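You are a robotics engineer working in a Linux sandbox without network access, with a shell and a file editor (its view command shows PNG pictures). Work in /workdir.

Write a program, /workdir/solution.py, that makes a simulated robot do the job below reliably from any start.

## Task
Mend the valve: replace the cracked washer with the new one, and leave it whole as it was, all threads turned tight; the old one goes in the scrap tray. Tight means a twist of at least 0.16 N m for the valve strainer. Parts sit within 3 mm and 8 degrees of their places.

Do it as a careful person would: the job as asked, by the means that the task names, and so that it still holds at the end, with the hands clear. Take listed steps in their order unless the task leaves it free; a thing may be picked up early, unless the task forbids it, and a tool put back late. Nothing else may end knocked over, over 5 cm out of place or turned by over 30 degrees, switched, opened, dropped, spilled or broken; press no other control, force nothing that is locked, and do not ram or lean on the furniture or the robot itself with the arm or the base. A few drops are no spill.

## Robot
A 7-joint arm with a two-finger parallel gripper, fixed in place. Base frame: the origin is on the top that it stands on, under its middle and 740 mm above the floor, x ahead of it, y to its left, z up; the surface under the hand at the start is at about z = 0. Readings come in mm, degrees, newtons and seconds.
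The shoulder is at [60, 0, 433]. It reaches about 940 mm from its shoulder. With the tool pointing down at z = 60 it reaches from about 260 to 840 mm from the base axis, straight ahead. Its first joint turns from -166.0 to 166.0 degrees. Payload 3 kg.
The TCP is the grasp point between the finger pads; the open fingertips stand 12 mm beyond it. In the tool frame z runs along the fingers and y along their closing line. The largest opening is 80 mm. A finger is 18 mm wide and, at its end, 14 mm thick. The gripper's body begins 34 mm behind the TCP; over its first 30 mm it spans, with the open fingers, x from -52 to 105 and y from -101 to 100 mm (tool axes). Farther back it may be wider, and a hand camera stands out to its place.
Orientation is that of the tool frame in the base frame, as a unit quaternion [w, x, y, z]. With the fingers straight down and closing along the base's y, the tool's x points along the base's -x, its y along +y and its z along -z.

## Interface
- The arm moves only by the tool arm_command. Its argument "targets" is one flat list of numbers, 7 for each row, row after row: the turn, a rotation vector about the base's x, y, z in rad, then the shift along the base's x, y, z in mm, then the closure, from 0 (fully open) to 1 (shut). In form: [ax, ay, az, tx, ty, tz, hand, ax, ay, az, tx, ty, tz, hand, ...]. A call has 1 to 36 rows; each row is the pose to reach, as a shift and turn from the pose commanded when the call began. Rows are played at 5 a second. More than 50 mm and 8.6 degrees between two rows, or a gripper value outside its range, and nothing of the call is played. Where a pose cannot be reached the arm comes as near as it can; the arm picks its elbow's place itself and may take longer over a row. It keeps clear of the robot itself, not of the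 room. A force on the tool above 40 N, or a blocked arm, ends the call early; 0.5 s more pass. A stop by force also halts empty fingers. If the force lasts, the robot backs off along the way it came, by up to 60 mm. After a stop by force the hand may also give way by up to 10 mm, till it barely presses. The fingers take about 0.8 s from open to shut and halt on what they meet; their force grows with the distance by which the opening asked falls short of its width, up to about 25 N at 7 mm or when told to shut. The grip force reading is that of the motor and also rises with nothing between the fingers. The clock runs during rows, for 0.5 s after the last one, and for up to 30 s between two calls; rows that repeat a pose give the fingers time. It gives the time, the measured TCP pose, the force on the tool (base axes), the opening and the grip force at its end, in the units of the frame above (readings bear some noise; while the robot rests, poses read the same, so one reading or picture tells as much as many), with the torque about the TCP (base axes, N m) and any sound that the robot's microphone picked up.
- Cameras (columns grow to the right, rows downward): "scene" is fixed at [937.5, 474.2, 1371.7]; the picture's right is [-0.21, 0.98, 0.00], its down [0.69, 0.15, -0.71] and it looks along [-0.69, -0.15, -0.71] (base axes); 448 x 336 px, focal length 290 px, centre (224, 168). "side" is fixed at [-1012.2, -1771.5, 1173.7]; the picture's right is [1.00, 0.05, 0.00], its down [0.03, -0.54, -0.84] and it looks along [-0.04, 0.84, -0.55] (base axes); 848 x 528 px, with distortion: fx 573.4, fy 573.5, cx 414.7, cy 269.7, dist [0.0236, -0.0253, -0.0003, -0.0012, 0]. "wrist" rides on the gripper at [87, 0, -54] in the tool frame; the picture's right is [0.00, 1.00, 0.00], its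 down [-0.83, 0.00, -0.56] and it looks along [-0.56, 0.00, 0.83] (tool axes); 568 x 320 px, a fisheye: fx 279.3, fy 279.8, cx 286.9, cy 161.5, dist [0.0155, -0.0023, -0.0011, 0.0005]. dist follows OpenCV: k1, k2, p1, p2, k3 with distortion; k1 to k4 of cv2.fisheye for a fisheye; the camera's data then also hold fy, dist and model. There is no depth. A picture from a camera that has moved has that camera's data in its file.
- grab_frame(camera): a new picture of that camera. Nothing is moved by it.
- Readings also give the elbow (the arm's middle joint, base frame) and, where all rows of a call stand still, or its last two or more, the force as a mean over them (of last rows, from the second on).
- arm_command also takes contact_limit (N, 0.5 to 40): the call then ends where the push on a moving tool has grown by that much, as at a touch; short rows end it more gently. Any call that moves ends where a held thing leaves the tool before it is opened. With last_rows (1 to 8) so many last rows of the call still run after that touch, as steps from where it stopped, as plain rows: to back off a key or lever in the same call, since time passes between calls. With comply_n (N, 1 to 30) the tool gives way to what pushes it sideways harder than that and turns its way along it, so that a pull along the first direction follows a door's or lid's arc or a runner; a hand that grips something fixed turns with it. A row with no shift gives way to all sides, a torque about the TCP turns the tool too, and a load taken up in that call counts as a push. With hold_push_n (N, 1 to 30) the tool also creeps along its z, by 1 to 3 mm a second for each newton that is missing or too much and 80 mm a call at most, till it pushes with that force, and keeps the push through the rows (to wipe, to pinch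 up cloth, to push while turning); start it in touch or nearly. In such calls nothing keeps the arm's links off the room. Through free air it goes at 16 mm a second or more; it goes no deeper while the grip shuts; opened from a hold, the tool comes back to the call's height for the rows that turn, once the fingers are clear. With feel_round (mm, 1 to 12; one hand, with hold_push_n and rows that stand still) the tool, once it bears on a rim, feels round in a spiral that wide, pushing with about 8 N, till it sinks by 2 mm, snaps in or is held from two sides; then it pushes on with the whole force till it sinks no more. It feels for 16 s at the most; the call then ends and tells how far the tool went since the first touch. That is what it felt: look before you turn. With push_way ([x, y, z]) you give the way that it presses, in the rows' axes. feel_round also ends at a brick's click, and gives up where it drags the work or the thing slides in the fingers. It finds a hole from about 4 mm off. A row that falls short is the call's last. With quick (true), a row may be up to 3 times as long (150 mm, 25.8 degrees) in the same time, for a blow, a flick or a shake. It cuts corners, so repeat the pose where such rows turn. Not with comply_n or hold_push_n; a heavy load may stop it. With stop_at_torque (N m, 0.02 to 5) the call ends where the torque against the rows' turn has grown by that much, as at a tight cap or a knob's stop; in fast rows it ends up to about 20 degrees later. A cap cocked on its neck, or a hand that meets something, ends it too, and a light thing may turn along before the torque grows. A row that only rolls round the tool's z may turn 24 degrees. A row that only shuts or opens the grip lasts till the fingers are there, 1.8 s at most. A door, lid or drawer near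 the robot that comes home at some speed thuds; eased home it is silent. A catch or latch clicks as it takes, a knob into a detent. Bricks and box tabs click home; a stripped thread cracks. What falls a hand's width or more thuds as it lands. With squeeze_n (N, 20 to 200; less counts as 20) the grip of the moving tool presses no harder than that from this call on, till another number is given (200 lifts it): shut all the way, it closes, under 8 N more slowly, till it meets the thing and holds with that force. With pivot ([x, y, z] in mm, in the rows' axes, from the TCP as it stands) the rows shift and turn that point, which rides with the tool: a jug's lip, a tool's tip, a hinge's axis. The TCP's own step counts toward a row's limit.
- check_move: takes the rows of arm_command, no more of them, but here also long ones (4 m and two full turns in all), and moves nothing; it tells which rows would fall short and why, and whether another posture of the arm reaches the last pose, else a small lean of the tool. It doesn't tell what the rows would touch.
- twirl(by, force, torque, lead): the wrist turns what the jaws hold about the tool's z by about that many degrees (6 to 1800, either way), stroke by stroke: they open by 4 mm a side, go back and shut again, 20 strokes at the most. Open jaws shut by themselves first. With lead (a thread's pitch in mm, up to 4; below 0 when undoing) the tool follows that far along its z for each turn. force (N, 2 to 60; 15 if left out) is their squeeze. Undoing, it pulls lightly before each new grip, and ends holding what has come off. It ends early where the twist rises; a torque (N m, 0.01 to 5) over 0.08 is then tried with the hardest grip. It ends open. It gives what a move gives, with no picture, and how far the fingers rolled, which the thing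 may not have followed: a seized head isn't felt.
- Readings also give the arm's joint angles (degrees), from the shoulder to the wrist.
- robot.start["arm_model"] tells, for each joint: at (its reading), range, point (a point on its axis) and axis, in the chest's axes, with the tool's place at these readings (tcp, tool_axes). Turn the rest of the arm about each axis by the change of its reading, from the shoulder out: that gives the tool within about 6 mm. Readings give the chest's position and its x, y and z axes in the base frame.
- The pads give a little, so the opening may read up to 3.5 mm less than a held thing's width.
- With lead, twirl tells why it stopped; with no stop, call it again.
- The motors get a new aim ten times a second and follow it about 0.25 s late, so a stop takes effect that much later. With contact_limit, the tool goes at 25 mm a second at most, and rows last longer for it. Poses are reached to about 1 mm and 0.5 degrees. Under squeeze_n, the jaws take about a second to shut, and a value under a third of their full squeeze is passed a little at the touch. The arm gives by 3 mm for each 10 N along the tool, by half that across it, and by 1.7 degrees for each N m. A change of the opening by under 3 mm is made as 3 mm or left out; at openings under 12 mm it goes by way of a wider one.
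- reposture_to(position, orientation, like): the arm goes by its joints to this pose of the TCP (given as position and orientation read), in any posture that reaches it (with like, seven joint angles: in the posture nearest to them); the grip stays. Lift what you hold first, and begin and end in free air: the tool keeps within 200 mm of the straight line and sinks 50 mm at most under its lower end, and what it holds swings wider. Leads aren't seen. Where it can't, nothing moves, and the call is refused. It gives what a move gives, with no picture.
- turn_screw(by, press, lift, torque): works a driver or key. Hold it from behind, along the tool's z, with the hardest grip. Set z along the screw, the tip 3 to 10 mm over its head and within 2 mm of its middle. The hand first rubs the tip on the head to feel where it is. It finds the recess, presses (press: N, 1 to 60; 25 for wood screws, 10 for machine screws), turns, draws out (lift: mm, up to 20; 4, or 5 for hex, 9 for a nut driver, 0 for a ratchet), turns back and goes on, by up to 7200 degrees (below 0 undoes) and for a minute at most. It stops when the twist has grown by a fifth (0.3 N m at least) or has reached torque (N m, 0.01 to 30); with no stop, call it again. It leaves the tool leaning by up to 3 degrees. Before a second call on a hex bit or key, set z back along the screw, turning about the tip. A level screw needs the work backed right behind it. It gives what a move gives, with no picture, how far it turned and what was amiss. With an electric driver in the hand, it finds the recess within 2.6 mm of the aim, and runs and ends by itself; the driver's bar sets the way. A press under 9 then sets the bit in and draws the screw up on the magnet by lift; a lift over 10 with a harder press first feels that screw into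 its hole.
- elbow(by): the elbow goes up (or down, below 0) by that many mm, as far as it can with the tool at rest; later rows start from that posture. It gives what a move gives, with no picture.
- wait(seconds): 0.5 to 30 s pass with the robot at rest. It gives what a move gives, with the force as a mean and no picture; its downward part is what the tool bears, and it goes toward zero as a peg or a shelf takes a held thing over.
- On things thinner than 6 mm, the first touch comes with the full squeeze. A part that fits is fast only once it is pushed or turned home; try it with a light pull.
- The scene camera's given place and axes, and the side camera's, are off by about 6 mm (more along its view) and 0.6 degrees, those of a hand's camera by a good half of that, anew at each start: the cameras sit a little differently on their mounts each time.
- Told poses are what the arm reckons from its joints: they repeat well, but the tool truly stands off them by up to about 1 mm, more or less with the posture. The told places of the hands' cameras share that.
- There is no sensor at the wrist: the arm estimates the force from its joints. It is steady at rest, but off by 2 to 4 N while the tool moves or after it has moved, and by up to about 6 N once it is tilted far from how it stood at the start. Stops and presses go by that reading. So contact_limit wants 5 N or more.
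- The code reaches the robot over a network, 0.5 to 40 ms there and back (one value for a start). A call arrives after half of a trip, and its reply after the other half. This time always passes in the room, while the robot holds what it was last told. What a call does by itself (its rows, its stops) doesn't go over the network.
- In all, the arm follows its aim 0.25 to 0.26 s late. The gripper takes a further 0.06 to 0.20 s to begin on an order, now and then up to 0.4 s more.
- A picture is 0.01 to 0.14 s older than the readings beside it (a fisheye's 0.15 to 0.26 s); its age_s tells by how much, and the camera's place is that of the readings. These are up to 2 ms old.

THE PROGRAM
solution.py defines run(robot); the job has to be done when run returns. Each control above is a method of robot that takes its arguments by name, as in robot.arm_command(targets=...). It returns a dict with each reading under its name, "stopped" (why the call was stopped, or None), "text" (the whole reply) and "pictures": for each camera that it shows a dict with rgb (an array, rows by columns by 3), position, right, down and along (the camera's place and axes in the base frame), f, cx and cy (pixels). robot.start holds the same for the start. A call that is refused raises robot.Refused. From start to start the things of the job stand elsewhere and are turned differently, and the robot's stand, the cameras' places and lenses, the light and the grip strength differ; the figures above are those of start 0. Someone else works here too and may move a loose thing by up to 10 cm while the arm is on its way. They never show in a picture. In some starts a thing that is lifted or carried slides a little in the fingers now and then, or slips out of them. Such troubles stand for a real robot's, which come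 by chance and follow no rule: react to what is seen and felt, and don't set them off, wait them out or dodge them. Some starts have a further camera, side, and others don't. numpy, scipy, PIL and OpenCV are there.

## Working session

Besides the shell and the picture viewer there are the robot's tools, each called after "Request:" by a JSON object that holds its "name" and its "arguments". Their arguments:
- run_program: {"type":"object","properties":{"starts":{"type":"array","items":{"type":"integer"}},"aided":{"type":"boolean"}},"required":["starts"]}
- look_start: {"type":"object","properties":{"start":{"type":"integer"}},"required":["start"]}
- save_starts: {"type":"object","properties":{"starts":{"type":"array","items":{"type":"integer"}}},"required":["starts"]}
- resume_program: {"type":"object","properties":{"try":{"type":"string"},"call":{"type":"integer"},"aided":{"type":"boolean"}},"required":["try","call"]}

Start 0 reads:
time: 0.0
position: [19.4, 516.7, 299.1]
orientation: [0.0, 0.0, 1.0, 0.0]
ft_force: [0.0, 0.0, 0.0]
torque: [0.0, 0.0, 0.0]
finger_gap: 79.9
grip_force: 0.1
joint angles: [99.9, 5.9, -5.4, 132.7, 0.9, 41.5, 93.8]
elbow: [48.0, 114.1, 739.0]
chest position: [-0.0, -0.1, 432.7]
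chest axes: [[1.0, 0.0, 0.0], [0.0, 1.0, 0.0], [0.0, 0.0, 1.0]]
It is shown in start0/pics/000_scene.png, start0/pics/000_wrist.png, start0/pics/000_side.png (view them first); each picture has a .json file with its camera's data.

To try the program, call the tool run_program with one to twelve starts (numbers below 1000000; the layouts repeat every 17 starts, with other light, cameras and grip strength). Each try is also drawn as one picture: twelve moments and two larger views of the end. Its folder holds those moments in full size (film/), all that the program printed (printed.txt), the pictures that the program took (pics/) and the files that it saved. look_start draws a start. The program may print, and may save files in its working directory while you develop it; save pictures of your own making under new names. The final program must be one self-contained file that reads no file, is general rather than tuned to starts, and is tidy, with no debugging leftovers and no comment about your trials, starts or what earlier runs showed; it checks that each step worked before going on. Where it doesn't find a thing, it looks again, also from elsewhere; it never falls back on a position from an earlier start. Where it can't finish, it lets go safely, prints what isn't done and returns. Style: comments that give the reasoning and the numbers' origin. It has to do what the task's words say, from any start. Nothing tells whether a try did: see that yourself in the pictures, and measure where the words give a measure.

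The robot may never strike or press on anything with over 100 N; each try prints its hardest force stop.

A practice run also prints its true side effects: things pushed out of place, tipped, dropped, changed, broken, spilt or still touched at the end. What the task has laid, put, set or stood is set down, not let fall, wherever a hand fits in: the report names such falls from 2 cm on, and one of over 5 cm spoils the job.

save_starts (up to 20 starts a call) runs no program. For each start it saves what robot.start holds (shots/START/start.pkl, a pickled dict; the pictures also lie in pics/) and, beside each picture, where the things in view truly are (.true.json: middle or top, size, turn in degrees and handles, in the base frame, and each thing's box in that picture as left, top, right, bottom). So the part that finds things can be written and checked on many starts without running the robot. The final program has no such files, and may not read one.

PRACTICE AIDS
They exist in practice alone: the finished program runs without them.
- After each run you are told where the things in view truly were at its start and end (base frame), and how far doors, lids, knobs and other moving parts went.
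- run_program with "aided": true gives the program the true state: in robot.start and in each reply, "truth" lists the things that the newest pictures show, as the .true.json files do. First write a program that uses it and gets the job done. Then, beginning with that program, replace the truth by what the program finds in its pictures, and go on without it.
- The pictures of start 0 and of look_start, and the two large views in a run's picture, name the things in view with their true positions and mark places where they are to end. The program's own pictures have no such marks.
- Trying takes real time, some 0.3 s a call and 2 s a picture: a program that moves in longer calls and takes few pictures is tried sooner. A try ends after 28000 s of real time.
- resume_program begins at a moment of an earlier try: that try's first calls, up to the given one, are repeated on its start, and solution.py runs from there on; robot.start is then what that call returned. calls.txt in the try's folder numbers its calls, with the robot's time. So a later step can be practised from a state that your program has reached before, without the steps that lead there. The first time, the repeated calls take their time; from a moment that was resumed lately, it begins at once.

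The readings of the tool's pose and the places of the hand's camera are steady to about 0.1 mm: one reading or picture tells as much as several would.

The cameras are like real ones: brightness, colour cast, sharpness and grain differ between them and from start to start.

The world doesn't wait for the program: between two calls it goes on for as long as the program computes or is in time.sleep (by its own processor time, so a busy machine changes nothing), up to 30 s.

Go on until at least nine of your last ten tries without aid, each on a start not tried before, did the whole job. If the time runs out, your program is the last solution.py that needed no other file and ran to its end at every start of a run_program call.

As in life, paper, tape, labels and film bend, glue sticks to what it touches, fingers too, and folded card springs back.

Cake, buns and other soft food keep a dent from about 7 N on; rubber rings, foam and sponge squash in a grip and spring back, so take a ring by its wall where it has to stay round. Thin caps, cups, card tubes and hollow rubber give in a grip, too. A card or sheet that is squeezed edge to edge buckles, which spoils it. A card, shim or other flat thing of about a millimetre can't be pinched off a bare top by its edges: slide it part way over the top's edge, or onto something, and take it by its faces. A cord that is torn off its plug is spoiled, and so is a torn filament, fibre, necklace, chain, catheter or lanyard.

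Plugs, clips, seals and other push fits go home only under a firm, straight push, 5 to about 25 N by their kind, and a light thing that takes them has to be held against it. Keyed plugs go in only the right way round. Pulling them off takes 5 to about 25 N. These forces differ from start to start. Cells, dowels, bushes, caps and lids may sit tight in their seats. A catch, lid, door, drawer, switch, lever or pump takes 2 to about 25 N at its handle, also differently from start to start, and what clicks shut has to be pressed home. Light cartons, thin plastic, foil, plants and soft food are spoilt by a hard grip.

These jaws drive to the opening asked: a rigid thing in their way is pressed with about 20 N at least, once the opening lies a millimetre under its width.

```bash
cd /workdir; ls -laR . | head -50; for f in start0/pics/*.json; do echo $f; cat $f; echo; done; nproc; python3 -c "import cv2, scipy, numpy; print(cv2.__version__, scipy.__version__, numpy.__version__)"; pip list 2>/dev/null
```

```text
.:
total 16
drwxr-xr-x  4 agent agent 4096 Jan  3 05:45 .
drwxr-xr-x 22 root  root  4096 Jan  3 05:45 ..
drwxr-xr-x  2 agent agent 4096 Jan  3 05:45 pics
drwxr-xr-x  3 agent agent 4096 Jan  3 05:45 start0

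./pics:
total 8
drwxr-xr-x 2 agent agent 4096 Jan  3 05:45 .
drwxr-xr-x 4 agent agent 4096 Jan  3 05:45 ..

./start0:
total 12
drwxr-xr-x 3 agent agent 4096 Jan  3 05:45 .
drwxr-xr-x 4 agent agent 4096 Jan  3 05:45 ..
drwxr-xr-x 2 agent agent 4096 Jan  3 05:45 pics

./start0/pics:
total 1116
drwxr-xr-x 2 agent agent   4096 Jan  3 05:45 .
drwxr-xr-x 3 agent agent   4096 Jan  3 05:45 ..
-rw-r--r-- 1 agent agent    194 Jan  1  1970 000_scene.json
-rw-r--r-- 1 agent agent 251129 Jan  1  1970 000_scene.png
-rw-r--r-- 1 agent agent    279 Jan  1  1970 000_side.json
-rw-r--r-- 1 agent agent 567199 Jan  1  1970 000_side.png
-rw-r--r-- 1 agent agent    270 Jan  1  1970 000_wrist.json
-rw-r--r-- 1 agent agent 298200 Jan  1  1970 000_wrist.png
start0/pics/000_scene.json
{"position": [937.5, 474.2, 1371.7], "right": [-0.2136, 0.9769, 0.0], "down": [0.692, 0.1513, -0.7059], "along": [-0.6896, -0.1508, -0.7083], "f": 289.5, "cx": 224.0, "cy": 168.0, "age_s": 0.03}
start0/pics/000_side.json
{"position": [-1012.2, -1771.5, 1173.7], "right": [0.9988, 0.0499, 0.0], "down": [0.0272, -0.5448, -0.8381], "along": [-0.0418, 0.8371, -0.5455], "f": 573.4, "cx": 414.7, "cy": 269.7, "fy": 573.5, "dist": [0.0236, -0.0253, -0.0003, -0.0012, 0], "model": "radial", "age_s": 0.047}
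start0/pics/000_wrist.json
{"position": [-68.2, 515.6, 353.2], "right": [0.0008, 1.0, -0.0004], "down": [0.8281, -0.0005, 0.5606], "along": [0.5606, -0.0007, -0.8281], "f": 279.3, "cx": 286.9, "cy": 161.5, "fy": 279.8, "dist": [0.0155, -0.0023, -0.0011, 0.0005], "model": "fisheye", "age_s": 0.23}
2
4.12.0 1.16.1 2.3.5
```

View /workdir/start0/pics/000_scene.png

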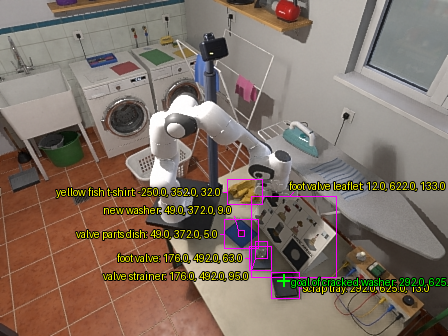

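View /workdir/start0/pics/000_wrist.png

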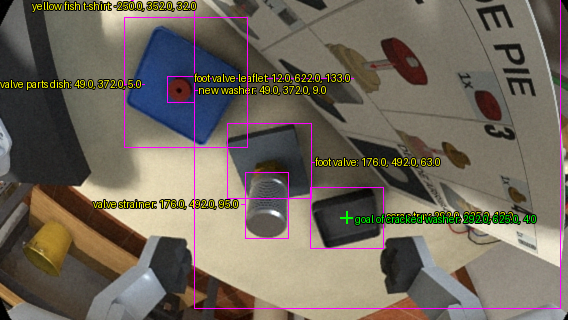

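View /workdir/start0/pics/000_side.png

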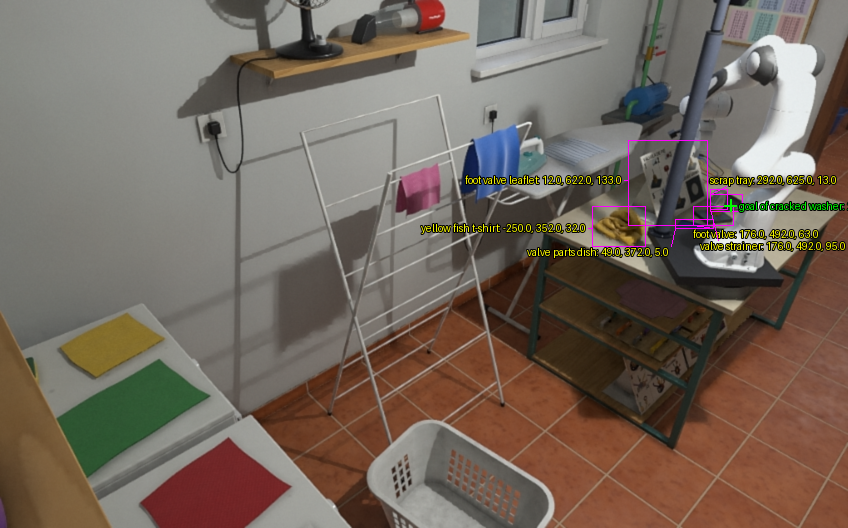

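Request:
{"name": "save_starts", "arguments": {"starts": [0,1,2,3,4,5,6,7,8,9,10,11,12,13,14,15,16]}}

```text
shots/0: start.pkl, pics/000_scene.true.json, pics/000_wrist.true.json, pics/000_side.true.json
shots/1: start.pkl, pics/000_scene.true.json, pics/000_wrist.true.json, pics/000_side.true.json
shots/2: start.pkl, pics/000_scene.true.json, pics/000_wrist.true.json, pics/000_side.true.json
shots/3: start.pkl, pics/000_scene.true.json, pics/000_wrist.true.json, pics/000_side.true.json
shots/4: start.pkl, pics/000_scene.true.json, pics/000_wrist.true.json, pics/000_side.true.json
shots/5: start.pkl, pics/000_scene.true.json, pics/000_wrist.true.json, pics/000_side.true.json
shots/6: start.pkl, pics/000_scene.true.json, pics/000_wrist.true.json, pics/000_side.true.json
shots/7: start.pkl, pics/000_scene.true.json, pics/000_wrist.true.json, pics/000_side.true.json
shots/8: start.pkl, pics/000_scene.true.json, pics/000_wrist.true.json, pics/000_side.true.json
shots/9: start.pkl, pics/000_scene.true.json, pics/000_wrist.true.json, pics/000_side.true.json
shots/10: start.pkl, pics/000_scene.true.json, pics/000_wrist.true.json, pics/000_side.true.json
shots/11: start.pkl, pics/000_scene.true.json, pics/000_wrist.true.json, pics/000_side.true.json
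shots/12: start.pkl, pics/000_scene.true.json, pics/000_wrist.true.json, pics/000_side.true.json
shots/13: start.pkl, pics/000_scene.true.json, pics/000_wrist.true.json, pics/000_side.true.json
shots/14: start.pkl, pics/000_scene.true.json, pics/000_wrist.true.json, pics/000_side.true.json
shots/15: start.pkl, pics/000_scene.true.json, pics/000_wrist.true.json, pics/000_side.true.json
shots/16: start.pkl, pics/000_scene.true.json, pics/000_wrist.true.json, pics/000_side.true.json
```

```bash
cd /workdir; ls shots/0 shots/0/pics; cat shots/0/pics/000_wrist.true.json; echo; python3 -c "
import pickle
s=pickle.load(open('shots/0/start.pkl','rb'))
for k,v in s.items():
    if k=='pictures':
        for c,p in v.items(): print(c,{a:(b if a!='rgb' else b.shape) for a,b in p.items()})
    else: print(k,v)
"
```

```text
shots/0:
pics
start.pkl

shots/0/pics:
000_scene.json
000_scene.png
000_scene.true.json
000_side.json
000_side.png
000_side.true.json
000_wrist.json
000_wrist.png
000_wrist.true.json
{"time_s": 0.0, "things": [{"name": "foot valve", "centre": [176.0, 492.0, 63.0], "size": [120.0, 100.0, 125.0], "yaw": 13.0, "tilt": 0, "foot_top_z": [0.0, 125.0], "box": [227, 123, 311, 198]}, {"name": "new washer", "centre": [49.0, 372.0, 9.0], "size": [33.0, 33.0, 9.0], "yaw": -35.0, "tilt": 0, "foot_top_z": [4.0, 13.0], "box": [167, 76, 194, 102]}, {"name": "valve strainer", "centre": [176.0, 492.0, 95.0], "size": [52.0, 52.0, 73.0], "yaw": 13.0, "tilt": 0, "foot_top_z": [58.0, 131.0], "box": [245, 172, 288, 238]}, {"name": "scrap tray inside", "top": [292.0, 625.0, 4.0], "size": [100.0, 100.0], "yaw": 18.0}, {"name": "foot valve leaflet", "centre": [12.0, 622.0, 133.0], "size": [420.0, 193.0, 265.0], "yaw": 43.0, "tilt": 0, "foot_top_z": [0.0, 265.0], "box": [194, -157, 560,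 308]}, {"name": "valve parts dish", "centre": [49.0, 372.0, 5.0], "size": [140.0, 130.0, 10.0], "yaw": 55.0, "tilt": 0, "foot_top_z": [0.0, 10.0], "box": [124, 17, 247, 147]}, {"name": "yellow fish t-shirt", "centre": [-250.0, 352.0, 32.0], "corners": [[-215.0, 455.0, 11.0], [-360.0, 382.0, 7.0], [-244.0, 232.0, 3.0], [-159.0, 334.0, 3.0]], "top_z": 103.0, "own_corners": [[-232.0, 346.0, 21.0], [-242.0, 364.0, 1.0], [-306.0, 323.0, 1.0], [-193.0, 443.0, 8.0]], "lies_open": 0.19, "neck": [-291.0, 399.0, 1.0], "box": [32, -158, 235, -18]}, {"name": "scrap tray", "centre": [292.0, 625.0, 13.0], "size": [110.0, 110.0, 25.0], "yaw": 18.0, "tilt": 0, "foot_top_z": [0.0, 25.0], "box": [310, 187, 383, 248]}]}
stopped None
text time: 0.0
position: [19.4, 516.7, 299.1]
orientation: [0.0, 0.0, 1.0, 0.0]
ft_force: [0.0, 0.0, 0.0]
torque: [0.0, 0.0, 0.0]
finger_gap: 79.9
grip_force: 0.1
joint angles: [99.9, 5.9, -5.4, 132.7, 0.9, 41.5, 93.8]
elbow: [48.0, 114.1, 739.0]
chest position: [-0.0, -0.1, 432.7]
chest axes: [[1.0, 0.0, 0.0], [0.0, 1.0, 0.0], [0.0, 0.0, 1.0]]
time 0.0
position [19.4, 516.7, 299.1]
orientation [0.0, 0.0, 1.0, 0.0]
ft_force [0.0, 0.0, 0.0]
torque [0.0, 0.0, 0.0]
finger_gap 79.9
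grip_force 0.1
joint angles [99.9, 5.9, -5.4, 132.7, 0.9, 41.5, 93.8]
elbow [48.0, 114.1, 739.0]
chest position [-0.0, -0.1, 432.7]
chest axes [[1.0, 0.0, 0.0], [0.0, 1.0, 0.0], [0.0, 0.0, 1.0]]
scene {'position': array([ 937.5,  474.2, 1371.7]), 'right': array([-0.2136,  0.9769,  0.    ]), 'down': array([ 0.692 ,  0.1513, -0.7059]), 'along': array([-0.6896, -0.1508, -0.7083]), 'f': 289.5, 'cx': 224.0, 'cy': 168.0, 'age_s': 0.03, 'rgb': (336, 448, 3)}
wrist {'position': array([-68.2, 515.6, 353.2]), 'right': array([ 8.e-04,  1.e+00, -4.e-04]), 'down': array([ 8.281e-01, -5.000e-04,  5.606e-01]), 'along': array([ 5.606e-01, -7.000e-04, -8.281e-01]), 'f': 279.3, 'cx': 286.9, 'cy': 161.5, 'fy': 279.8, 'dist': array([ 0.0155, -0.0023, -0.0011,  0.0005]), 'model': 'fisheye', 'age_s': 0.23, 'rgb': (320, 568, 3)}
side {'position': array([-1012.2, -1771.5,  1173.7]), 'right': array([0.9988, 0.0499, 0.    ]), 'down': array([ 0.0272, -0.5448, -0.8381]), 'along': array([-0.0418,  0.8371, -0.5455]), 'f': 573.4, 'cx': 414.7, 'cy': 269.7, 'fy': 573.5, 'dist': array([ 0.0236, -0.0253, -0.0003, -0.0012,  0.    ]), 'model': 'radial', 'age_s': 0.047, 'rgb': (528, 848, 3)}
arm_model {'at': [99.9, 5.85, -5.41, 132.65, 0.87, 41.53, 93.83], 'range': [[-164.0, 164.0], [-99.0, 99.0], [-164.0, 164.0], [6.0, 174.0], [-164.0, 164.0], [-33.0, 179.0], [-209.0, 119.0]], 'point': [[60.0, 0.0, 0.0], [60.0, 0.0, 0.0], [54.5, 31.7, 314.4], [48.1, 113.6, 306.0], [25.4, 429.1, 73.2], [25.4, 429.1, 73.2], [19.5, 516.9, -33.8]], 'axis': [[0.0, 0.0, 1.0], [-0.9851, -0.1719, 0.0], [-0.0175, 0.1004, 0.9948], [-0.9969, -0.0786, -0.0096], [-0.045, 0.6614, -0.7487], [-0.9977, -0.0673, 0.0005], [-0.0005, -0.0002, -1.0]], 'slides': [False, False, False, False, False, False, False], 'tcp': [19.4, 516.8, -133.8], 'tool_axes':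 [[-1.0, -0.0005, 0.0005], [-0.0005, 1.0, -0.0002], [-0.0005, -0.0002, -1.0]]}
```

```bash
cd /workdir; python3 -c "
import pickle,json,glob
for i in range(17):
    s=pickle.load(open(f'shots/{i}/start.pkl','rb'))
    print(i,s['position'],s['orientation'],s.get('joint angles',s.get('joint_angles')),list(s['pictures']), s['pictures']['scene']['position'])
    seen={}
    for f in glob.glob(f'shots/{i}/pics/*.true.json'):
        d=json.load(open(f))
        for t in (d if isinstance(d,list) else d['things']):
            seen.setdefault(t['name'],t)
    for n,t in sorted(seen.items()): print('    ',{k:v for k,v in t.items() if k!='box'})
"
```

```text
0 [19.4, 516.7, 299.1] [0.0, 0.0, 1.0, 0.0] [99.9, 5.9, -5.4, 132.7, 0.9, 41.5, 93.8] ['scene', 'wrist', 'side'] [ 937.5  474.2 1371.7]
     {'name': 'foot valve', 'centre': [176.0, 492.0, 63.0], 'size': [120.0, 100.0, 125.0], 'yaw': 13.0, 'tilt': 0, 'foot_top_z': [0.0, 125.0]}
     {'name': 'foot valve leaflet', 'centre': [12.0, 622.0, 133.0], 'size': [420.0, 193.0, 265.0], 'yaw': 43.0, 'tilt': 0, 'foot_top_z': [0.0, 265.0]}
     {'name': 'new washer', 'centre': [49.0, 372.0, 9.0], 'size': [33.0, 33.0, 9.0], 'yaw': -35.0, 'tilt': 0, 'foot_top_z': [4.0, 13.0]}
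     {'name': 'scrap tray', 'centre': [292.0, 625.0, 13.0], 'size': [110.0, 110.0, 25.0], 'yaw': 18.0, 'tilt': 0, 'foot_top_z': [0.0, 25.0]}
     {'name': 'scrap tray inside', 'top': [292.0, 625.0, 4.0], 'size': [100.0, 100.0], 'yaw': 18.0}
     {'name': 'valve parts dish', 'centre': [49.0, 372.0, 5.0], 'size': [140.0, 130.0, 10.0], 'yaw': 55.0, 'tilt': 0, 'foot_top_z': [0.0, 10.0]}
     {'name': 'valve strainer', 'centre': [176.0, 492.0, 95.0], 'size': [52.0, 52.0, 73.0], 'yaw': 13.0, 'tilt': 0, 'foot_top_z': [58.0, 131.0]}
     {'name': 'yellow fish t-shirt', 'centre': [-250.0, 352.0, 32.0], 'corners': [[-215.0, 455.0, 11.0], [-360.0, 382.0, 7.0], [-244.0, 232.0, 3.0], [-159.0, 334.0, 3.0]], 'top_z': 103.0, 'own_corners': [[-232.0, 346.0, 21.0], [-242.0, 364.0, 1.0], [-306.0, 323.0, 1.0], [-193.0, 443.0, 8.0]], 'lies_open': 0.19, 'neck': [-291.0, 399.0, 1.0]}
1 [467.9, 128.2, 368.3] [0.0, 0.0, 1.0, 0.0] [15.4, -15.9, 2.0, 146.0, 0.7, 49.9, 16.9] ['scene', 'wrist', 'side'] [  771.  -1121.5   510.6]
     {'name': 'foot valve', 'centre': [435.0, -85.0, 63.0], 'size': [120.0, 100.0, 125.0], 'yaw': -17.0, 'tilt': 0, 'foot_top_z': [0.0, 125.0]}
     {'name': 'foot valve leaflet', 'centre': [596.0, 101.0, 133.0], 'size': [420.0, 193.0, 265.0], 'yaw': -30.0, 'tilt': 0, 'foot_top_z': [0.0, 265.0]}
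     {'name': 'new washer', 'centre': [266.0, -7.0, 9.0], 'size': [33.0, 33.0, 9.0], 'yaw': -131.0, 'tilt': 0, 'foot_top_z': [4.0, 13.0]}
     {'name': 'scrap tray inside', 'top': [508.0, -242.0, 4.0], 'size': [100.0, 100.0], 'yaw': -32.0}
     {'name': 'valve parts dish', 'centre': [266.0, -7.0, 5.0], 'size': [140.0, 130.0, 10.0], 'yaw': -41.0, 'tilt': 0, 'foot_top_z': [0.0, 10.0]}
     {'name': 'valve strainer', 'centre': [435.0, -85.0, 95.0], 'size': [52.0, 52.0, 73.0], 'yaw': -17.0, 'tilt': 0, 'foot_top_z': [58.0, 131.0]}
     {'name': 'yellow fish t-shirt', 'centre': [282.0, 321.0, 32.0], 'corners': [[384.0, 285.0, 11.0], [311.0, 431.0, 7.0], [161.0, 314.0, 3.0], [264.0, 230.0, 3.0]], 'top_z': 103.0, 'own_corners': [[275.0, 302.0, 21.0], [294.0, 313.0, 1.0], [252.0, 377.0, 1.0], [373.0, 264.0, 8.0]], 'lies_open': 0.19, 'neck': [328.0, 362.0, 1.0]}
2 [463.3, 305.5, 379.9] [0.0, 0.001, 1.0, 0.0] [35.1, -3.7, 2.1, 130.9, 0.2, 52.7, 37.1] ['scene', 'wrist', 'side'] [-223.6  279.4 1251.5]
     {'name': 'black banana plug', 'centre': [500.0, 85.0, 45.0], 'size': [12.0, 12.0, 52.0], 'yaw': -90.0, 'tilt': 90, 'foot_top_z': [39.0, 51.0]}
     {'name': 'blue banana plug', 'centre': [500.0, 167.0, 45.0], 'size': [12.0, 12.0, 52.0], 'yaw': -90.0, 'tilt': 90, 'foot_top_z': [39.0, 51.0]}
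     {'name': 'blue test lead', 'centre': [397.0, 65.0, 14.0], 'corners': [[374.0, -25.0, 2.0], [476.0, -38.0, 45.0], [476.0, 167.0, 45.0], [374.0, 154.0, 2.0]], 'top_z': 46.0}
     {'name': 'foot valve', 'centre': [242.0, 483.0, 63.0], 'size': [120.0, 100.0, 125.0], 'yaw': -106.0, 'tilt': 0, 'foot_top_z': [0.0, 125.0]}
     {'name': 'foot valve leaflet', 'centre': [437.0, 503.0, 133.0], 'size': [420.0, 193.0, 265.0], 'yaw': -87.0, 'tilt': 0, 'foot_top_z': [0.0, 265.0]}
     {'name': 'homework circuit board', 'centre': [560.0, 65.0, 62.0], 'size': [340.0, 100.0, 124.0], 'yaw': -90.0, 'tilt': 0, 'foot_top_z': [0.0, 124.0]}
     {'name': 'new washer', 'centre': [142.0, 646.0, 9.0], 'size': [33.0, 33.0, 9.0], 'yaw': 178.0, 'tilt': 0, 'foot_top_z': [4.0, 13.0]}
     {'name': 'red banana plug', 'centre': [500.0, 126.0, 45.0], 'size': [12.0, 12.0, 52.0], 'yaw': -90.0, 'tilt': 90, 'foot_top_z': [39.0, 51.0]}
     {'name': 'red test lead', 'centre': [391.0, 85.0, 18.0], 'corners': [[331.0, 53.0, 5.0], [476.0, 44.0, 45.0], [476.0, 126.0, 45.0], [328.0, 115.0, 2.0]], 'top_z': 45.0}
     {'name': 'scrap tray inside', 'top': [168.0, 320.0, 4.0], 'size': [100.0, 100.0], 'yaw': -83.0}
     {'name': 'valve strainer', 'centre': [242.0, 483.0, 95.0], 'size': [52.0, 52.0, 73.0], 'yaw': -106.0, 'tilt': 0, 'foot_top_z': [58.0, 131.0]}
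     {'name': 'yellow banana plug', 'centre': [500.0, 208.0, 45.0], 'size': [12.0, 12.0, 52.0], 'yaw': -90.0, 'tilt': 90, 'foot_top_z': [39.0, 51.0]}
     {'name': 'yellow test lead', 'centre': [397.0, 106.0, 13.0], 'corners': [[371.0, 21.0, 2.0], [476.0, 3.0, 45.0], [476.0, 208.0, 45.0], [371.0, 191.0, 2.0]], 'top_z': 47.0}
3 [278.1, 415.6, 277.0] [0.0, 0.0, 1.0, -0.001] [62.2, 1.3, 0.1, 142.8, 0.0, 36.0, 62.3] ['scene', 'wrist', 'side'] [1846.4 2300.2 1328.5]
     {'name': 'foot valve', 'centre': [453.0, 155.0, 63.0], 'size': [120.0, 100.0, 125.0], 'yaw': -150.0, 'tilt': 0, 'foot_top_z': [0.0, 125.0]}
     {'name': 'new washer', 'centre': [594.0, 257.0, 9.0], 'size': [33.0, 33.0, 9.0], 'yaw': 134.0, 'tilt': 0, 'foot_top_z': [4.0, 13.0]}
     {'name': 'scrap tray inside', 'top': [351.0, -28.0, 4.0], 'size': [100.0, 100.0], 'yaw': -145.0}
     {'name': 'valve parts dish', 'centre': [594.0, 257.0, 5.0], 'size': [140.0, 130.0, 10.0], 'yaw': -136.0, 'tilt': 0, 'foot_top_z': [0.0, 10.0]}
     {'name': 'valve strainer', 'centre': [453.0, 155.0, 95.0], 'size': [52.0, 52.0, 73.0], 'yaw': -150.0, 'tilt': 0, 'foot_top_z': [58.0, 131.0]}
4 [439.4, 346.5, 326.0] [0.0, 0.0, 1.0, 0.0] [41.9, 2.4, 0.5, 132.5, 0.0, 45.1, 42.4] ['scene', 'wrist', 'side'] [ 990.4 -452.3  390.9]
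     {'name': 'foot valve', 'centre': [481.0, 181.0, 63.0], 'size': [120.0, 100.0, 125.0], 'yaw': -30.0, 'tilt': 0, 'foot_top_z': [0.0, 125.0]}
     {'name': 'foot valve leaflet', 'centre': [472.0, 479.0, 133.0], 'size': [420.0, 193.0, 265.0], 'yaw': 2.0, 'tilt': 0, 'foot_top_z': [0.0, 265.0]}
     {'name': 'new washer', 'centre': [294.0, 235.0, 9.0], 'size': [33.0, 33.0, 9.0], 'yaw': -112.0, 'tilt': 0, 'foot_top_z': [4.0, 13.0]}
     {'name': 'scrap tray', 'centre': [650.0, 266.0, 13.0], 'size': [110.0, 110.0, 25.0], 'yaw': -22.0, 'tilt': 0, 'foot_top_z': [0.0, 25.0]}
     {'name': 'scrap tray inside', 'top': [650.0, 266.0, 4.0], 'size': [100.0, 100.0], 'yaw': -22.0}
     {'name': 'valve parts dish', 'centre': [294.0, 235.0, 5.0], 'size': [140.0, 130.0, 10.0], 'yaw': -22.0, 'tilt': 0, 'foot_top_z': [0.0, 10.0]}
     {'name': 'valve strainer', 'centre': [481.0, 181.0, 95.0], 'size': [52.0, 52.0, 73.0], 'yaw': -30.0, 'tilt': 0, 'foot_top_z': [58.0, 131.0]}
5 [550.4, -71.1, 381.2] [0.0, 0.0, 1.0, 0.0] [23.8, -6.4, -31.6, 132.7, -4.2, 52.8, -5.1] ['scene', 'wrist', 'side'] [ 974.5  527.7 1074. ]
     {'name': 'foot valve', 'centre': [481.0, 214.0, 63.0], 'size': [120.0, 100.0, 125.0], 'yaw': 18.0, 'tilt': 0, 'foot_top_z': [0.0, 125.0]}
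     {'name': 'new washer', 'centre': [293.0, 200.0, 9.0], 'size': [33.0, 33.0, 9.0], 'yaw': -113.0, 'tilt': 0, 'foot_top_z': [4.0, 13.0]}
     {'name': 'scrap tray inside', 'top': [647.0, 206.0, 4.0], 'size': [100.0, 100.0], 'yaw': -7.0}
     {'name': 'valve strainer', 'centre': [481.0, 214.0, 95.0], 'size': [52.0, 52.0, 73.0], 'yaw': 18.0, 'tilt': 0, 'foot_top_z': [58.0, 131.0]}
6 [436.0, -200.9, 336.5] [0.002, 0.004, 1.0, 0.001] [14.1, -17.3, -42.9, 148.0, -16.2, 45.8, -15.7] ['scene', 'wrist', 'side'] [  177.9 -1304.4   720.4]
     {'name': 'foot valve', 'centre': [499.0, -180.0, 63.0], 'size': [120.0, 100.0, 125.0], 'yaw': -86.0, 'tilt': 0, 'foot_top_z': [0.0, 125.0]}
     {'name': 'foot valve leaflet', 'centre': [656.0, -22.0, 133.0], 'size': [420.0, 193.0, 265.0], 'yaw': -41.0, 'tilt': 0, 'foot_top_z': [0.0, 265.0]}
     {'name': 'new washer', 'centre': [371.0, -41.0, 9.0], 'size': [33.0, 33.0, 9.0], 'yaw': -149.0, 'tilt': 0, 'foot_top_z': [4.0, 13.0]}
     {'name': 'scrap tray', 'centre': [596.0, -296.0, 13.0], 'size': [110.0, 110.0, 25.0], 'yaw': -48.0, 'tilt': 0, 'foot_top_z': [0.0, 25.0]}
     {'name': 'scrap tray inside', 'top': [596.0, -296.0, 4.0], 'size': [100.0, 100.0], 'yaw': -48.0}
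     {'name': 'valve parts dish', 'centre': [371.0, -41.0, 5.0], 'size': [140.0, 130.0, 10.0], 'yaw': -59.0, 'tilt': 0, 'foot_top_z': [0.0, 10.0]}
     {'name': 'valve strainer', 'centre': [499.0, -180.0, 95.0], 'size': [52.0, 52.0, 73.0], 'yaw': -86.0, 'tilt': 0, 'foot_top_z': [58.0, 131.0]}
7 [-13.2, -433.0, 356.1] [0.0, 0.001, 1.0, 0.0] [-98.4, -12.7, -1.2, 144.8, -0.3, 47.9, -99.3] ['scene', 'wrist', 'side'] [ -560.6 -1373.8  1378.2]
     {'name': 'foot valve', 'centre': [167.0, -444.0, 63.0], 'size': [120.0, 100.0, 125.0], 'yaw': -78.0, 'tilt': 0, 'foot_top_z': [0.0, 125.0]}
     {'name': 'new washer', 'centre': [190.0, -241.0, 9.0], 'size': [33.0, 33.0, 9.0], 'yaw': -176.0, 'tilt': 0, 'foot_top_z': [4.0, 13.0]}
     {'name': 'scrap tray', 'centre': [190.0, -600.0, 13.0], 'size': [110.0, 110.0, 25.0], 'yaw': -78.0, 'tilt': 0, 'foot_top_z': [0.0, 25.0]}
     {'name': 'scrap tray inside', 'top': [190.0, -600.0, 4.0], 'size': [100.0, 100.0], 'yaw': -78.0}
     {'name': 'valve strainer', 'centre': [167.0, -444.0, 95.0], 'size': [52.0, 52.0, 73.0], 'yaw': -78.0, 'tilt': 0, 'foot_top_z': [58.0, 131.0]}
8 [508.5, 233.1, 337.1] [-0.001, 0.001, 1.0, 0.0] [26.8, 0.0, 0.7, 133.5, 0.0, 46.6, 27.5] ['scene', 'wrist', 'side'] [-186.3  252.8  834.7]
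     {'name': 'foot valve', 'centre': [437.0, 216.0, 63.0], 'size': [120.0, 100.0, 125.0], 'yaw': -124.0, 'tilt': 0, 'foot_top_z': [0.0, 125.0]}
     {'name': 'foot valve leaflet', 'centre': [648.0, 31.0, 133.0], 'size': [420.0, 193.0, 265.0], 'yaw': -128.0, 'tilt': 0, 'foot_top_z': [0.0, 265.0]}
     {'name': 'new washer', 'centre': [561.0, 360.0, 9.0], 'size': [33.0, 33.0, 9.0], 'yaw': 127.0, 'tilt': 0, 'foot_top_z': [4.0, 13.0]}
     {'name': 'scrap tray', 'centre': [351.0, 95.0, 13.0], 'size': [110.0, 110.0, 25.0], 'yaw': -133.0, 'tilt': 0, 'foot_top_z': [0.0, 25.0]}
     {'name': 'scrap tray inside', 'top': [351.0, 95.0, 4.0], 'size': [100.0, 100.0], 'yaw': -133.0}
     {'name': 'valve parts dish', 'centre': [561.0, 360.0, 5.0], 'size': [140.0, 130.0, 10.0], 'yaw': -143.0, 'tilt': 0, 'foot_top_z': [0.0, 10.0]}
     {'name': 'valve strainer', 'centre': [437.0, 216.0, 95.0], 'size': [52.0, 52.0, 73.0], 'yaw': -124.0, 'tilt': 0, 'foot_top_z': [58.0, 131.0]}
9 [259.5, 402.7, 343.6] [0.0, 0.001, 1.0, 0.0] [60.2, -9.7, 3.5, 143.8, 0.8, 46.0, 63.1] ['scene', 'wrist', 'side'] [ 311.9 -669.9 1213.3]
     {'name': 'foot valve', 'centre': [415.0, 161.0, 63.0], 'size': [120.0, 100.0, 125.0], 'yaw': -3.0, 'tilt': 0, 'foot_top_z': [0.0, 125.0]}
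     {'name': 'foot valve leaflet', 'centre': [347.0, 406.0, 133.0], 'size': [420.0, 193.0, 265.0], 'yaw': 0.0, 'tilt': 0, 'foot_top_z': [0.0, 265.0]}
     {'name': 'new washer', 'centre': [253.0, 204.0, 9.0], 'size': [33.0, 33.0, 9.0], 'yaw': -79.0, 'tilt': 0, 'foot_top_z': [4.0, 13.0]}
     {'name': 'scrap tray inside', 'top': [584.0, 207.0, 4.0], 'size': [100.0, 100.0], 'yaw': -5.0}
     {'name': 'valve parts dish', 'centre': [253.0, 204.0, 5.0], 'size': [140.0, 130.0, 10.0], 'yaw': 11.0, 'tilt': 0, 'foot_top_z': [0.0, 10.0]}
     {'name': 'valve strainer', 'centre': [415.0, 161.0, 95.0], 'size': [52.0, 52.0, 73.0], 'yaw': -3.0, 'tilt': 0, 'foot_top_z': [58.0, 131.0]}
     {'name': 'yellow fish t-shirt', 'centre': [22.0, 426.0, 32.0], 'corners': [[120.0, 473.0, 11.0], [-34.0, 524.0, 7.0], [-58.0, 336.0, 3.0], [74.0, 349.0, 3.0]], 'top_z': 103.0, 'own_corners': [[31.0, 408.0, 21.0], [37.0, 429.0, 1.0], [-38.0, 445.0, 1.0], [127.0, 450.0, 8.0]], 'lies_open': 0.19, 'neck': [26.0, 488.0, 1.0]}
10 [209.9, 465.4, 366.1] [0.0, 0.001, 1.0, 0.0] [68.5, -5.3, 3.6, 135.1, 0.5, 50.2, 71.9] ['scene', 'wrist', 'side'] [-402.9 2902.2 1325.8]
     {'name': 'foot valve', 'centre': [239.0, 495.0, 63.0], 'size': [120.0, 100.0, 125.0], 'yaw': -81.0, 'tilt': 0, 'foot_top_z': [0.0, 125.0]}
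     {'name': 'foot valve leaflet', 'centre': [420.0, 477.0, 133.0], 'size': [420.0, 193.0, 265.0], 'yaw': -90.0, 'tilt': 0, 'foot_top_z': [0.0, 265.0]}
     {'name': 'new washer', 'centre': [180.0, 660.0, 9.0], 'size': [33.0, 33.0, 9.0], 'yaw': -180.0, 'tilt': 0, 'foot_top_z': [4.0, 13.0]}
     {'name': 'scrap tray', 'centre': [212.0, 322.0, 13.0], 'size': [110.0, 110.0, 25.0], 'yaw': -93.0, 'tilt': 0, 'foot_top_z': [0.0, 25.0]}
     {'name': 'scrap tray inside', 'top': [212.0, 322.0, 4.0], 'size': [100.0, 100.0], 'yaw': -93.0}
     {'name': 'valve parts dish', 'centre': [180.0, 660.0, 5.0], 'size': [140.0, 130.0, 10.0], 'yaw': -90.0, 'tilt': 0, 'foot_top_z': [0.0, 10.0]}
     {'name': 'valve strainer', 'centre': [239.0, 495.0, 95.0], 'size': [52.0, 52.0, 73.0], 'yaw': -81.0, 'tilt': 0, 'foot_top_z': [58.0, 131.0]}
11 [-94.4, 322.9, 296.3] [0.0, 0.0, 1.0, 0.001] [50.9, -48.8, 70.6, 157.8, 56.0, 58.9, 75.4] ['scene', 'wrist', 'side'] [-594.7  473.3 1226.9]
     {'name': 'foot valve', 'centre': [188.0, 439.0, 63.0], 'size': [120.0, 100.0, 125.0], 'yaw': -73.0, 'tilt': 0, 'foot_top_z': [0.0, 125.0]}
     {'name': 'new washer', 'centre': [209.0, 608.0, 9.0], 'size': [33.0, 33.0, 9.0], 'yaw': 172.0, 'tilt': 0, 'foot_top_z': [4.0, 13.0]}
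     {'name': 'scrap tray', 'centre': [237.0, 271.0, 13.0], 'size': [110.0, 110.0, 25.0], 'yaw': -102.0, 'tilt': 0, 'foot_top_z': [0.0, 25.0]}
     {'name': 'scrap tray inside', 'top': [237.0, 271.0, 4.0], 'size': [100.0, 100.0], 'yaw': -102.0}
     {'name': 'valve strainer', 'centre': [188.0, 439.0, 95.0], 'size': [52.0, 52.0, 73.0], 'yaw': -73.0, 'tilt': 0, 'foot_top_z': [58.0, 131.0]}
12 [409.2, 162.7, 365.7] [0.0, 0.003, 1.0, 0.0] [23.3, -23.5, 1.7, 153.4, 1.0, 50.1, 24.6] ['scene', 'wrist', 'side'] [-413.9  411.2 1375.8]
     {'name': 'black banana plug', 'centre': [500.0, 85.0, 45.0], 'size': [12.0, 12.0, 52.0], 'yaw': -90.0, 'tilt': 90, 'foot_top_z': [39.0, 51.0]}
     {'name': 'black test lead', 'centre': [394.0, 4.0, 18.0], 'corners': [[363.0, -62.0, 2.0], [476.0, -79.0, 45.0], [476.0, 85.0, 45.0], [360.0, 70.0, 13.0]], 'top_z': 45.0}
     {'name': 'blue banana plug', 'centre': [500.0, 167.0, 45.0], 'size': [12.0, 12.0, 52.0], 'yaw': -90.0, 'tilt': 90, 'foot_top_z': [39.0, 51.0]}
     {'name': 'blue test lead', 'centre': [397.0, 65.0, 14.0], 'corners': [[374.0, -25.0, 2.0], [476.0, -38.0, 45.0], [476.0, 167.0, 45.0], [374.0, 154.0, 2.0]], 'top_z': 46.0}
     {'name': 'foot valve', 'centre': [207.0, 479.0, 63.0], 'size': [120.0, 100.0, 125.0], 'yaw': -68.0, 'tilt': 0, 'foot_top_z': [0.0, 125.0]}
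     {'name': 'homework circuit board', 'centre': [560.0, 65.0, 62.0], 'size': [340.0, 100.0, 124.0], 'yaw': -90.0, 'tilt': 0, 'foot_top_z': [0.0, 124.0]}
     {'name': 'new washer', 'centre': [174.0, 659.0, 9.0], 'size': [33.0, 33.0, 9.0], 'yaw': -178.0, 'tilt': 0, 'foot_top_z': [4.0, 13.0]}
     {'name': 'red banana plug', 'centre': [500.0, 126.0, 45.0], 'size': [12.0, 12.0, 52.0], 'yaw': -90.0, 'tilt': 90, 'foot_top_z': [39.0, 51.0]}
     {'name': 'red test lead', 'centre': [391.0, 85.0, 18.0], 'corners': [[331.0, 53.0, 5.0], [476.0, 44.0, 45.0], [476.0, 126.0, 45.0], [328.0, 115.0, 2.0]], 'top_z': 45.0}
     {'name': 'scrap tray inside', 'top': [221.0, 282.0, 4.0], 'size': [100.0, 100.0], 'yaw': -93.0}
     {'name': 'valve strainer', 'centre': [207.0, 479.0, 95.0], 'size': [52.0, 52.0, 73.0], 'yaw': -68.0, 'tilt': 0, 'foot_top_z': [58.0, 131.0]}
     {'name': 'yellow banana plug', 'centre': [500.0, 208.0, 45.0], 'size': [12.0, 12.0, 52.0], 'yaw': -90.0, 'tilt': 90, 'foot_top_z': [39.0, 51.0]}
     {'name': 'yellow test lead', 'centre': [397.0, 106.0, 13.0], 'corners': [[371.0, 21.0, 2.0], [476.0, 3.0, 45.0], [476.0, 208.0, 45.0], [371.0, 191.0, 2.0]], 'top_z': 47.0}
13 [349.5, 284.6, 352.0] [0.0, 0.0, 1.0, 0.0] [42.0, -18.2, 2.6, 150.9, 1.1, 47.3, 43.7] ['scene', 'wrist', 'side'] [ 363.4 -732.  1135.2]
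     {'name': 'foot valve', 'centre': [466.0, 275.0, 63.0], 'size': [120.0, 100.0, 125.0], 'yaw': -20.0, 'tilt': 0, 'foot_top_z': [0.0, 125.0]}
     {'name': 'foot valve leaflet', 'centre': [458.0, 479.0, 133.0], 'size': [420.0, 193.0, 265.0], 'yaw': -5.0, 'tilt': 0, 'foot_top_z': [0.0, 265.0]}
     {'name': 'new washer', 'centre': [291.0, 178.0, 9.0], 'size': [33.0, 33.0, 9.0], 'yaw': -104.0, 'tilt': 0, 'foot_top_z': [4.0, 13.0]}
     {'name': 'scrap tray', 'centre': [627.0, 275.0, 13.0], 'size': [110.0, 110.0, 25.0], 'yaw': -23.0, 'tilt': 0, 'foot_top_z': [0.0, 25.0]}
     {'name': 'scrap tray inside', 'top': [627.0, 275.0, 4.0], 'size': [100.0, 100.0], 'yaw': -23.0}
     {'name': 'valve parts dish', 'centre': [291.0, 178.0, 5.0], 'size': [140.0, 130.0, 10.0], 'yaw': -14.0, 'tilt': 0, 'foot_top_z': [0.0, 10.0]}
     {'name': 'valve strainer', 'centre': [466.0, 275.0, 95.0], 'size': [52.0, 52.0, 73.0], 'yaw': -20.0, 'tilt': 0, 'foot_top_z': [58.0, 131.0]}
     {'name': 'yellow fish t-shirt', 'centre': [72.0, 426.0, 32.0], 'corners': [[170.0, 473.0, 11.0], [16.0, 524.0, 7.0], [-8.0, 336.0, 3.0], [124.0, 349.0, 3.0]], 'top_z': 103.0, 'own_corners': [[81.0, 408.0, 21.0], [87.0, 429.0, 1.0], [12.0, 445.0, 1.0], [177.0, 450.0, 8.0]], 'lies_open': 0.19, 'neck': [76.0, 488.0, 1.0]}
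14 [479.1, -78.6, 310.0] [0.0, 0.0, 1.0, 0.0] [13.5, -10.6, -24.7, 149.6, -6.8, 40.2, -5.6] ['scene', 'wrist', 'side'] [ 1313.5 -1064.    930.3]
     {'name': 'foot valve', 'centre': [453.0, 168.0, 63.0], 'size': [120.0, 100.0, 125.0], 'yaw': -36.0, 'tilt': 0, 'foot_top_z': [0.0, 125.0]}
     {'name': 'new washer', 'centre': [290.0, 230.0, 9.0], 'size': [33.0, 33.0, 9.0], 'yaw': -90.0, 'tilt': 0, 'foot_top_z': [4.0, 13.0]}
     {'name': 'scrap tray', 'centre': [618.0, 218.0, 13.0], 'size': [110.0, 110.0, 25.0], 'yaw': 18.0, 'tilt': 0, 'foot_top_z': [0.0, 25.0]}
     {'name': 'scrap tray inside', 'top': [618.0, 218.0, 4.0], 'size': [100.0, 100.0], 'yaw': 18.0}
     {'name': 'valve strainer', 'centre': [453.0, 168.0, 95.0], 'size': [52.0, 52.0, 73.0], 'yaw': -36.0, 'tilt': 0, 'foot_top_z': [58.0, 131.0]}
15 [504.5, 221.1, 356.7] [0.0, 0.0, 1.0, 0.0] [24.5, -3.2, 1.9, 134.2, 0.1, 49.0, 26.4] ['scene', 'wrist', 'side'] [ 444.1 -497.5 1219.2]
     {'name': 'foot valve', 'centre': [423.0, 252.0, 63.0], 'size': [120.0, 100.0, 125.0], 'yaw': 19.0, 'tilt': 0, 'foot_top_z': [0.0, 125.0]}
     {'name': 'foot valve leaflet', 'centre': [373.0, 485.0, 133.0], 'size': [420.0, 193.0, 265.0], 'yaw': -9.0, 'tilt': 0, 'foot_top_z': [0.0, 265.0]}
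     {'name': 'new washer', 'centre': [252.0, 213.0, 9.0], 'size': [33.0, 33.0, 9.0], 'yaw': -94.0, 'tilt': 0, 'foot_top_z': [4.0, 13.0]}
     {'name': 'scrap tray', 'centre': [598.0, 210.0, 13.0], 'size': [110.0, 110.0, 25.0], 'yaw': 4.0, 'tilt': 0, 'foot_top_z': [0.0, 25.0]}
     {'name': 'scrap tray inside', 'top': [598.0, 210.0, 4.0], 'size': [100.0, 100.0], 'yaw': 4.0}
     {'name': 'valve parts dish', 'centre': [252.0, 213.0, 5.0], 'size': [140.0, 130.0, 10.0], 'yaw': -4.0, 'tilt': 0, 'foot_top_z': [0.0, 10.0]}
     {'name': 'valve strainer', 'centre': [423.0, 252.0, 95.0], 'size': [52.0, 52.0, 73.0], 'yaw': 19.0, 'tilt': 0, 'foot_top_z': [58.0, 131.0]}
16 [528.3, 74.0, 363.5] [0.0, 0.0, 1.0, 0.0] [6.5, -7.5, 2.5, 138.0, 0.4, 49.5, 8.7] ['scene', 'wrist', 'side'] [ 718.4  556.1 1385.5]
     {'name': 'foot valve', 'centre': [478.0, 289.0, 63.0], 'size': [120.0, 100.0, 125.0], 'yaw': 12.0, 'tilt': 0, 'foot_top_z': [0.0, 125.0]}
     {'name': 'new washer', 'centre': [299.0, 258.0, 9.0], 'size': [33.0, 33.0, 9.0], 'yaw': -57.0, 'tilt': 0, 'foot_top_z': [4.0, 13.0]}
     {'name': 'scrap tray', 'centre': [632.0, 242.0, 13.0], 'size': [110.0, 110.0, 25.0], 'yaw': 19.0, 'tilt': 0, 'foot_top_z': [0.0, 25.0]}
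     {'name': 'scrap tray inside', 'top': [632.0, 242.0, 4.0], 'size': [100.0, 100.0], 'yaw': 19.0}
     {'name': 'valve strainer', 'centre': [478.0, 289.0, 95.0], 'size': [52.0, 52.0, 73.0], 'yaw': 12.0, 'tilt': 0, 'foot_top_z': [58.0, 131.0]}
```

```bash
cd /workdir; mkdir -p v; python3 -c "
import pickle,numpy as np,cv2
for cam,cols in (('wrist',3),('scene',4),('side',3)):
    ims=[]
    for i in range(17):
        s=pickle.load(open(f'shots/{i}/start.pkl','rb'))
        im=s['pictures'][cam]['rgb'][:,:,::-1].copy()
        print(cam,i,im.shape,s['pictures'][cam]['f'],s['pictures'][cam]['position'])
        if cam=='side': im=cv2.resize(im,(568,354))
        cv2.putText(im,str(i),(5,25),0,1,(0,255,255),2)
        ims.append(im)
    while len(ims)%cols: ims.append(ims[0]*0)
    g=np.vstack([np.hstack(ims[k:k+cols]) for k in range(0,len(ims),cols)])
    cv2.imwrite(f'v/{cam}.png',g)
"
```

```text
wrist 0 (320, 568, 3) 279.3 [-68.2 515.6 353.2]
wrist 1 (320, 568, 3) 279.3 [380.2 127.1 422.5]
wrist 2 (320, 568, 3) 279.3 [375.5 304.4 433.9]
wrist 3 (320, 568, 3) 279.3 [190.3 414.8 331.3]
wrist 4 (320, 568, 3) 279.3 [351.9 345.6 380. ]
wrist 5 (320, 568, 3) 279.3 [462.8 -72.3 435.7]
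wrist 6 (320, 568, 3) 279.3 [ 348.1 -201.4  390.1]
wrist 7 (320, 568, 3) 279.3 [-100.9 -434.1  409.9]
wrist 8 (320, 568, 3) 279.3 [420.8 232.  391.4]
wrist 9 (320, 568, 3) 279.3 [171.7 401.8 397.8]
wrist 10 (320, 568, 3) 279.3 [122.2 464.3 420.1]
wrist 11 (320, 568, 3) 279.3 [-182.   321.7  350.4]
wrist 12 (320, 568, 3) 279.3 [321.5 162.2 419.9]
wrist 13 (320, 568, 3) 279.3 [261.8 283.7 406. ]
wrist 14 (320, 568, 3) 279.3 [391.3 -79.6 364. ]
wrist 15 (320, 568, 3) 279.3 [416.9 220.  410.6]
wrist 16 (320, 568, 3) 279.3 [440.6  73.3 417.8]
scene 0 (336, 448, 3) 289.5 [ 937.5  474.2 1371.7]
scene 1 (336, 448, 3) 461.6 [  771.  -1121.5   510.6]
scene 2 (336, 448, 3) 214.4 [-223.6  279.4 1251.5]
scene 3 (336, 448, 3) 307.2 [1846.4 2300.2 1328.5]
scene 4 (336, 448, 3) 421.2 [ 990.4 -452.3  390.9]
scene 5 (336, 448, 3) 270.3 [ 974.5  527.7 1074. ]
scene 6 (336, 448, 3) 461.0 [  177.9 -1304.4   720.4]
scene 7 (336, 448, 3) 401.9 [ -560.6 -1373.8  1378.2]
scene 8 (336, 448, 3) 288.2 [-186.3  252.8  834.7]
scene 9 (336, 448, 3) 293.6 [ 311.9 -669.9 1213.3]
scene 10 (336, 448, 3) 297.3 [-402.9 2902.2 1325.8]
scene 11 (336, 448, 3) 303.3 [-594.7  473.3 1226.9]
scene 12 (336, 448, 3) 252.7 [-413.9  411.2 1375.8]
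scene 13 (336, 448, 3) 292.0 [ 363.4 -732.  1135.2]
scene 14 (336, 448, 3) 461.6 [ 1313.5 -1064.    930.3]
scene 15 (336, 448, 3) 280.6 [ 444.1 -497.5 1219.2]
scene 16 (336, 448, 3) 233.6 [ 718.4  556.1 1385.5]
side 0 (528, 848, 3) 573.4 [-1012.2 -1771.5  1173.7]
side 1 (528, 848, 3) 710.9 [ 1139.6 -1893.9   806.9]
side 2 (528, 848, 3) 530.8 [-610.4 2926.2 1158.6]
side 3 (528, 848, 3) 680.1 [-375.8  423.6  675. ]
side 4 (528, 848, 3) 710.9 [1633.  -815.8  522.8]
side 5 (528, 848, 3) 710.9 [ 1350.6 -1188.2   588. ]
side 6 (528, 848, 3) 709.5 [1640.3 -428.1  720.4]
side 7 (528, 848, 3) 387.3 [ 387.7 -835.7 1202.3]
side 8 (528, 848, 3) 710.9 [-149.5 -649.8  634.4]
side 9 (528, 848, 3) 395.3 [ 820.4  451.9 1212.9]
side 10 (528, 848, 3) 710.9 [-780.1 -220.8  404.5]
side 11 (528, 848, 3) 403.7 [ 550.4   38.3 1226.6]
side 12 (528, 848, 3) 582.1 [-302.7 2945.3 1376.6]
side 13 (528, 848, 3) 420.0 [ 756.9 -215.9 1134.6]
side 14 (528, 848, 3) 710.9 [1448.5  800.   800. ]
side 15 (528, 848, 3) 430.7 [ 812.5  670.4 1219. ]
side 16 (528, 848, 3) 710.9 [ 940.7 -884.2  800.1]
```

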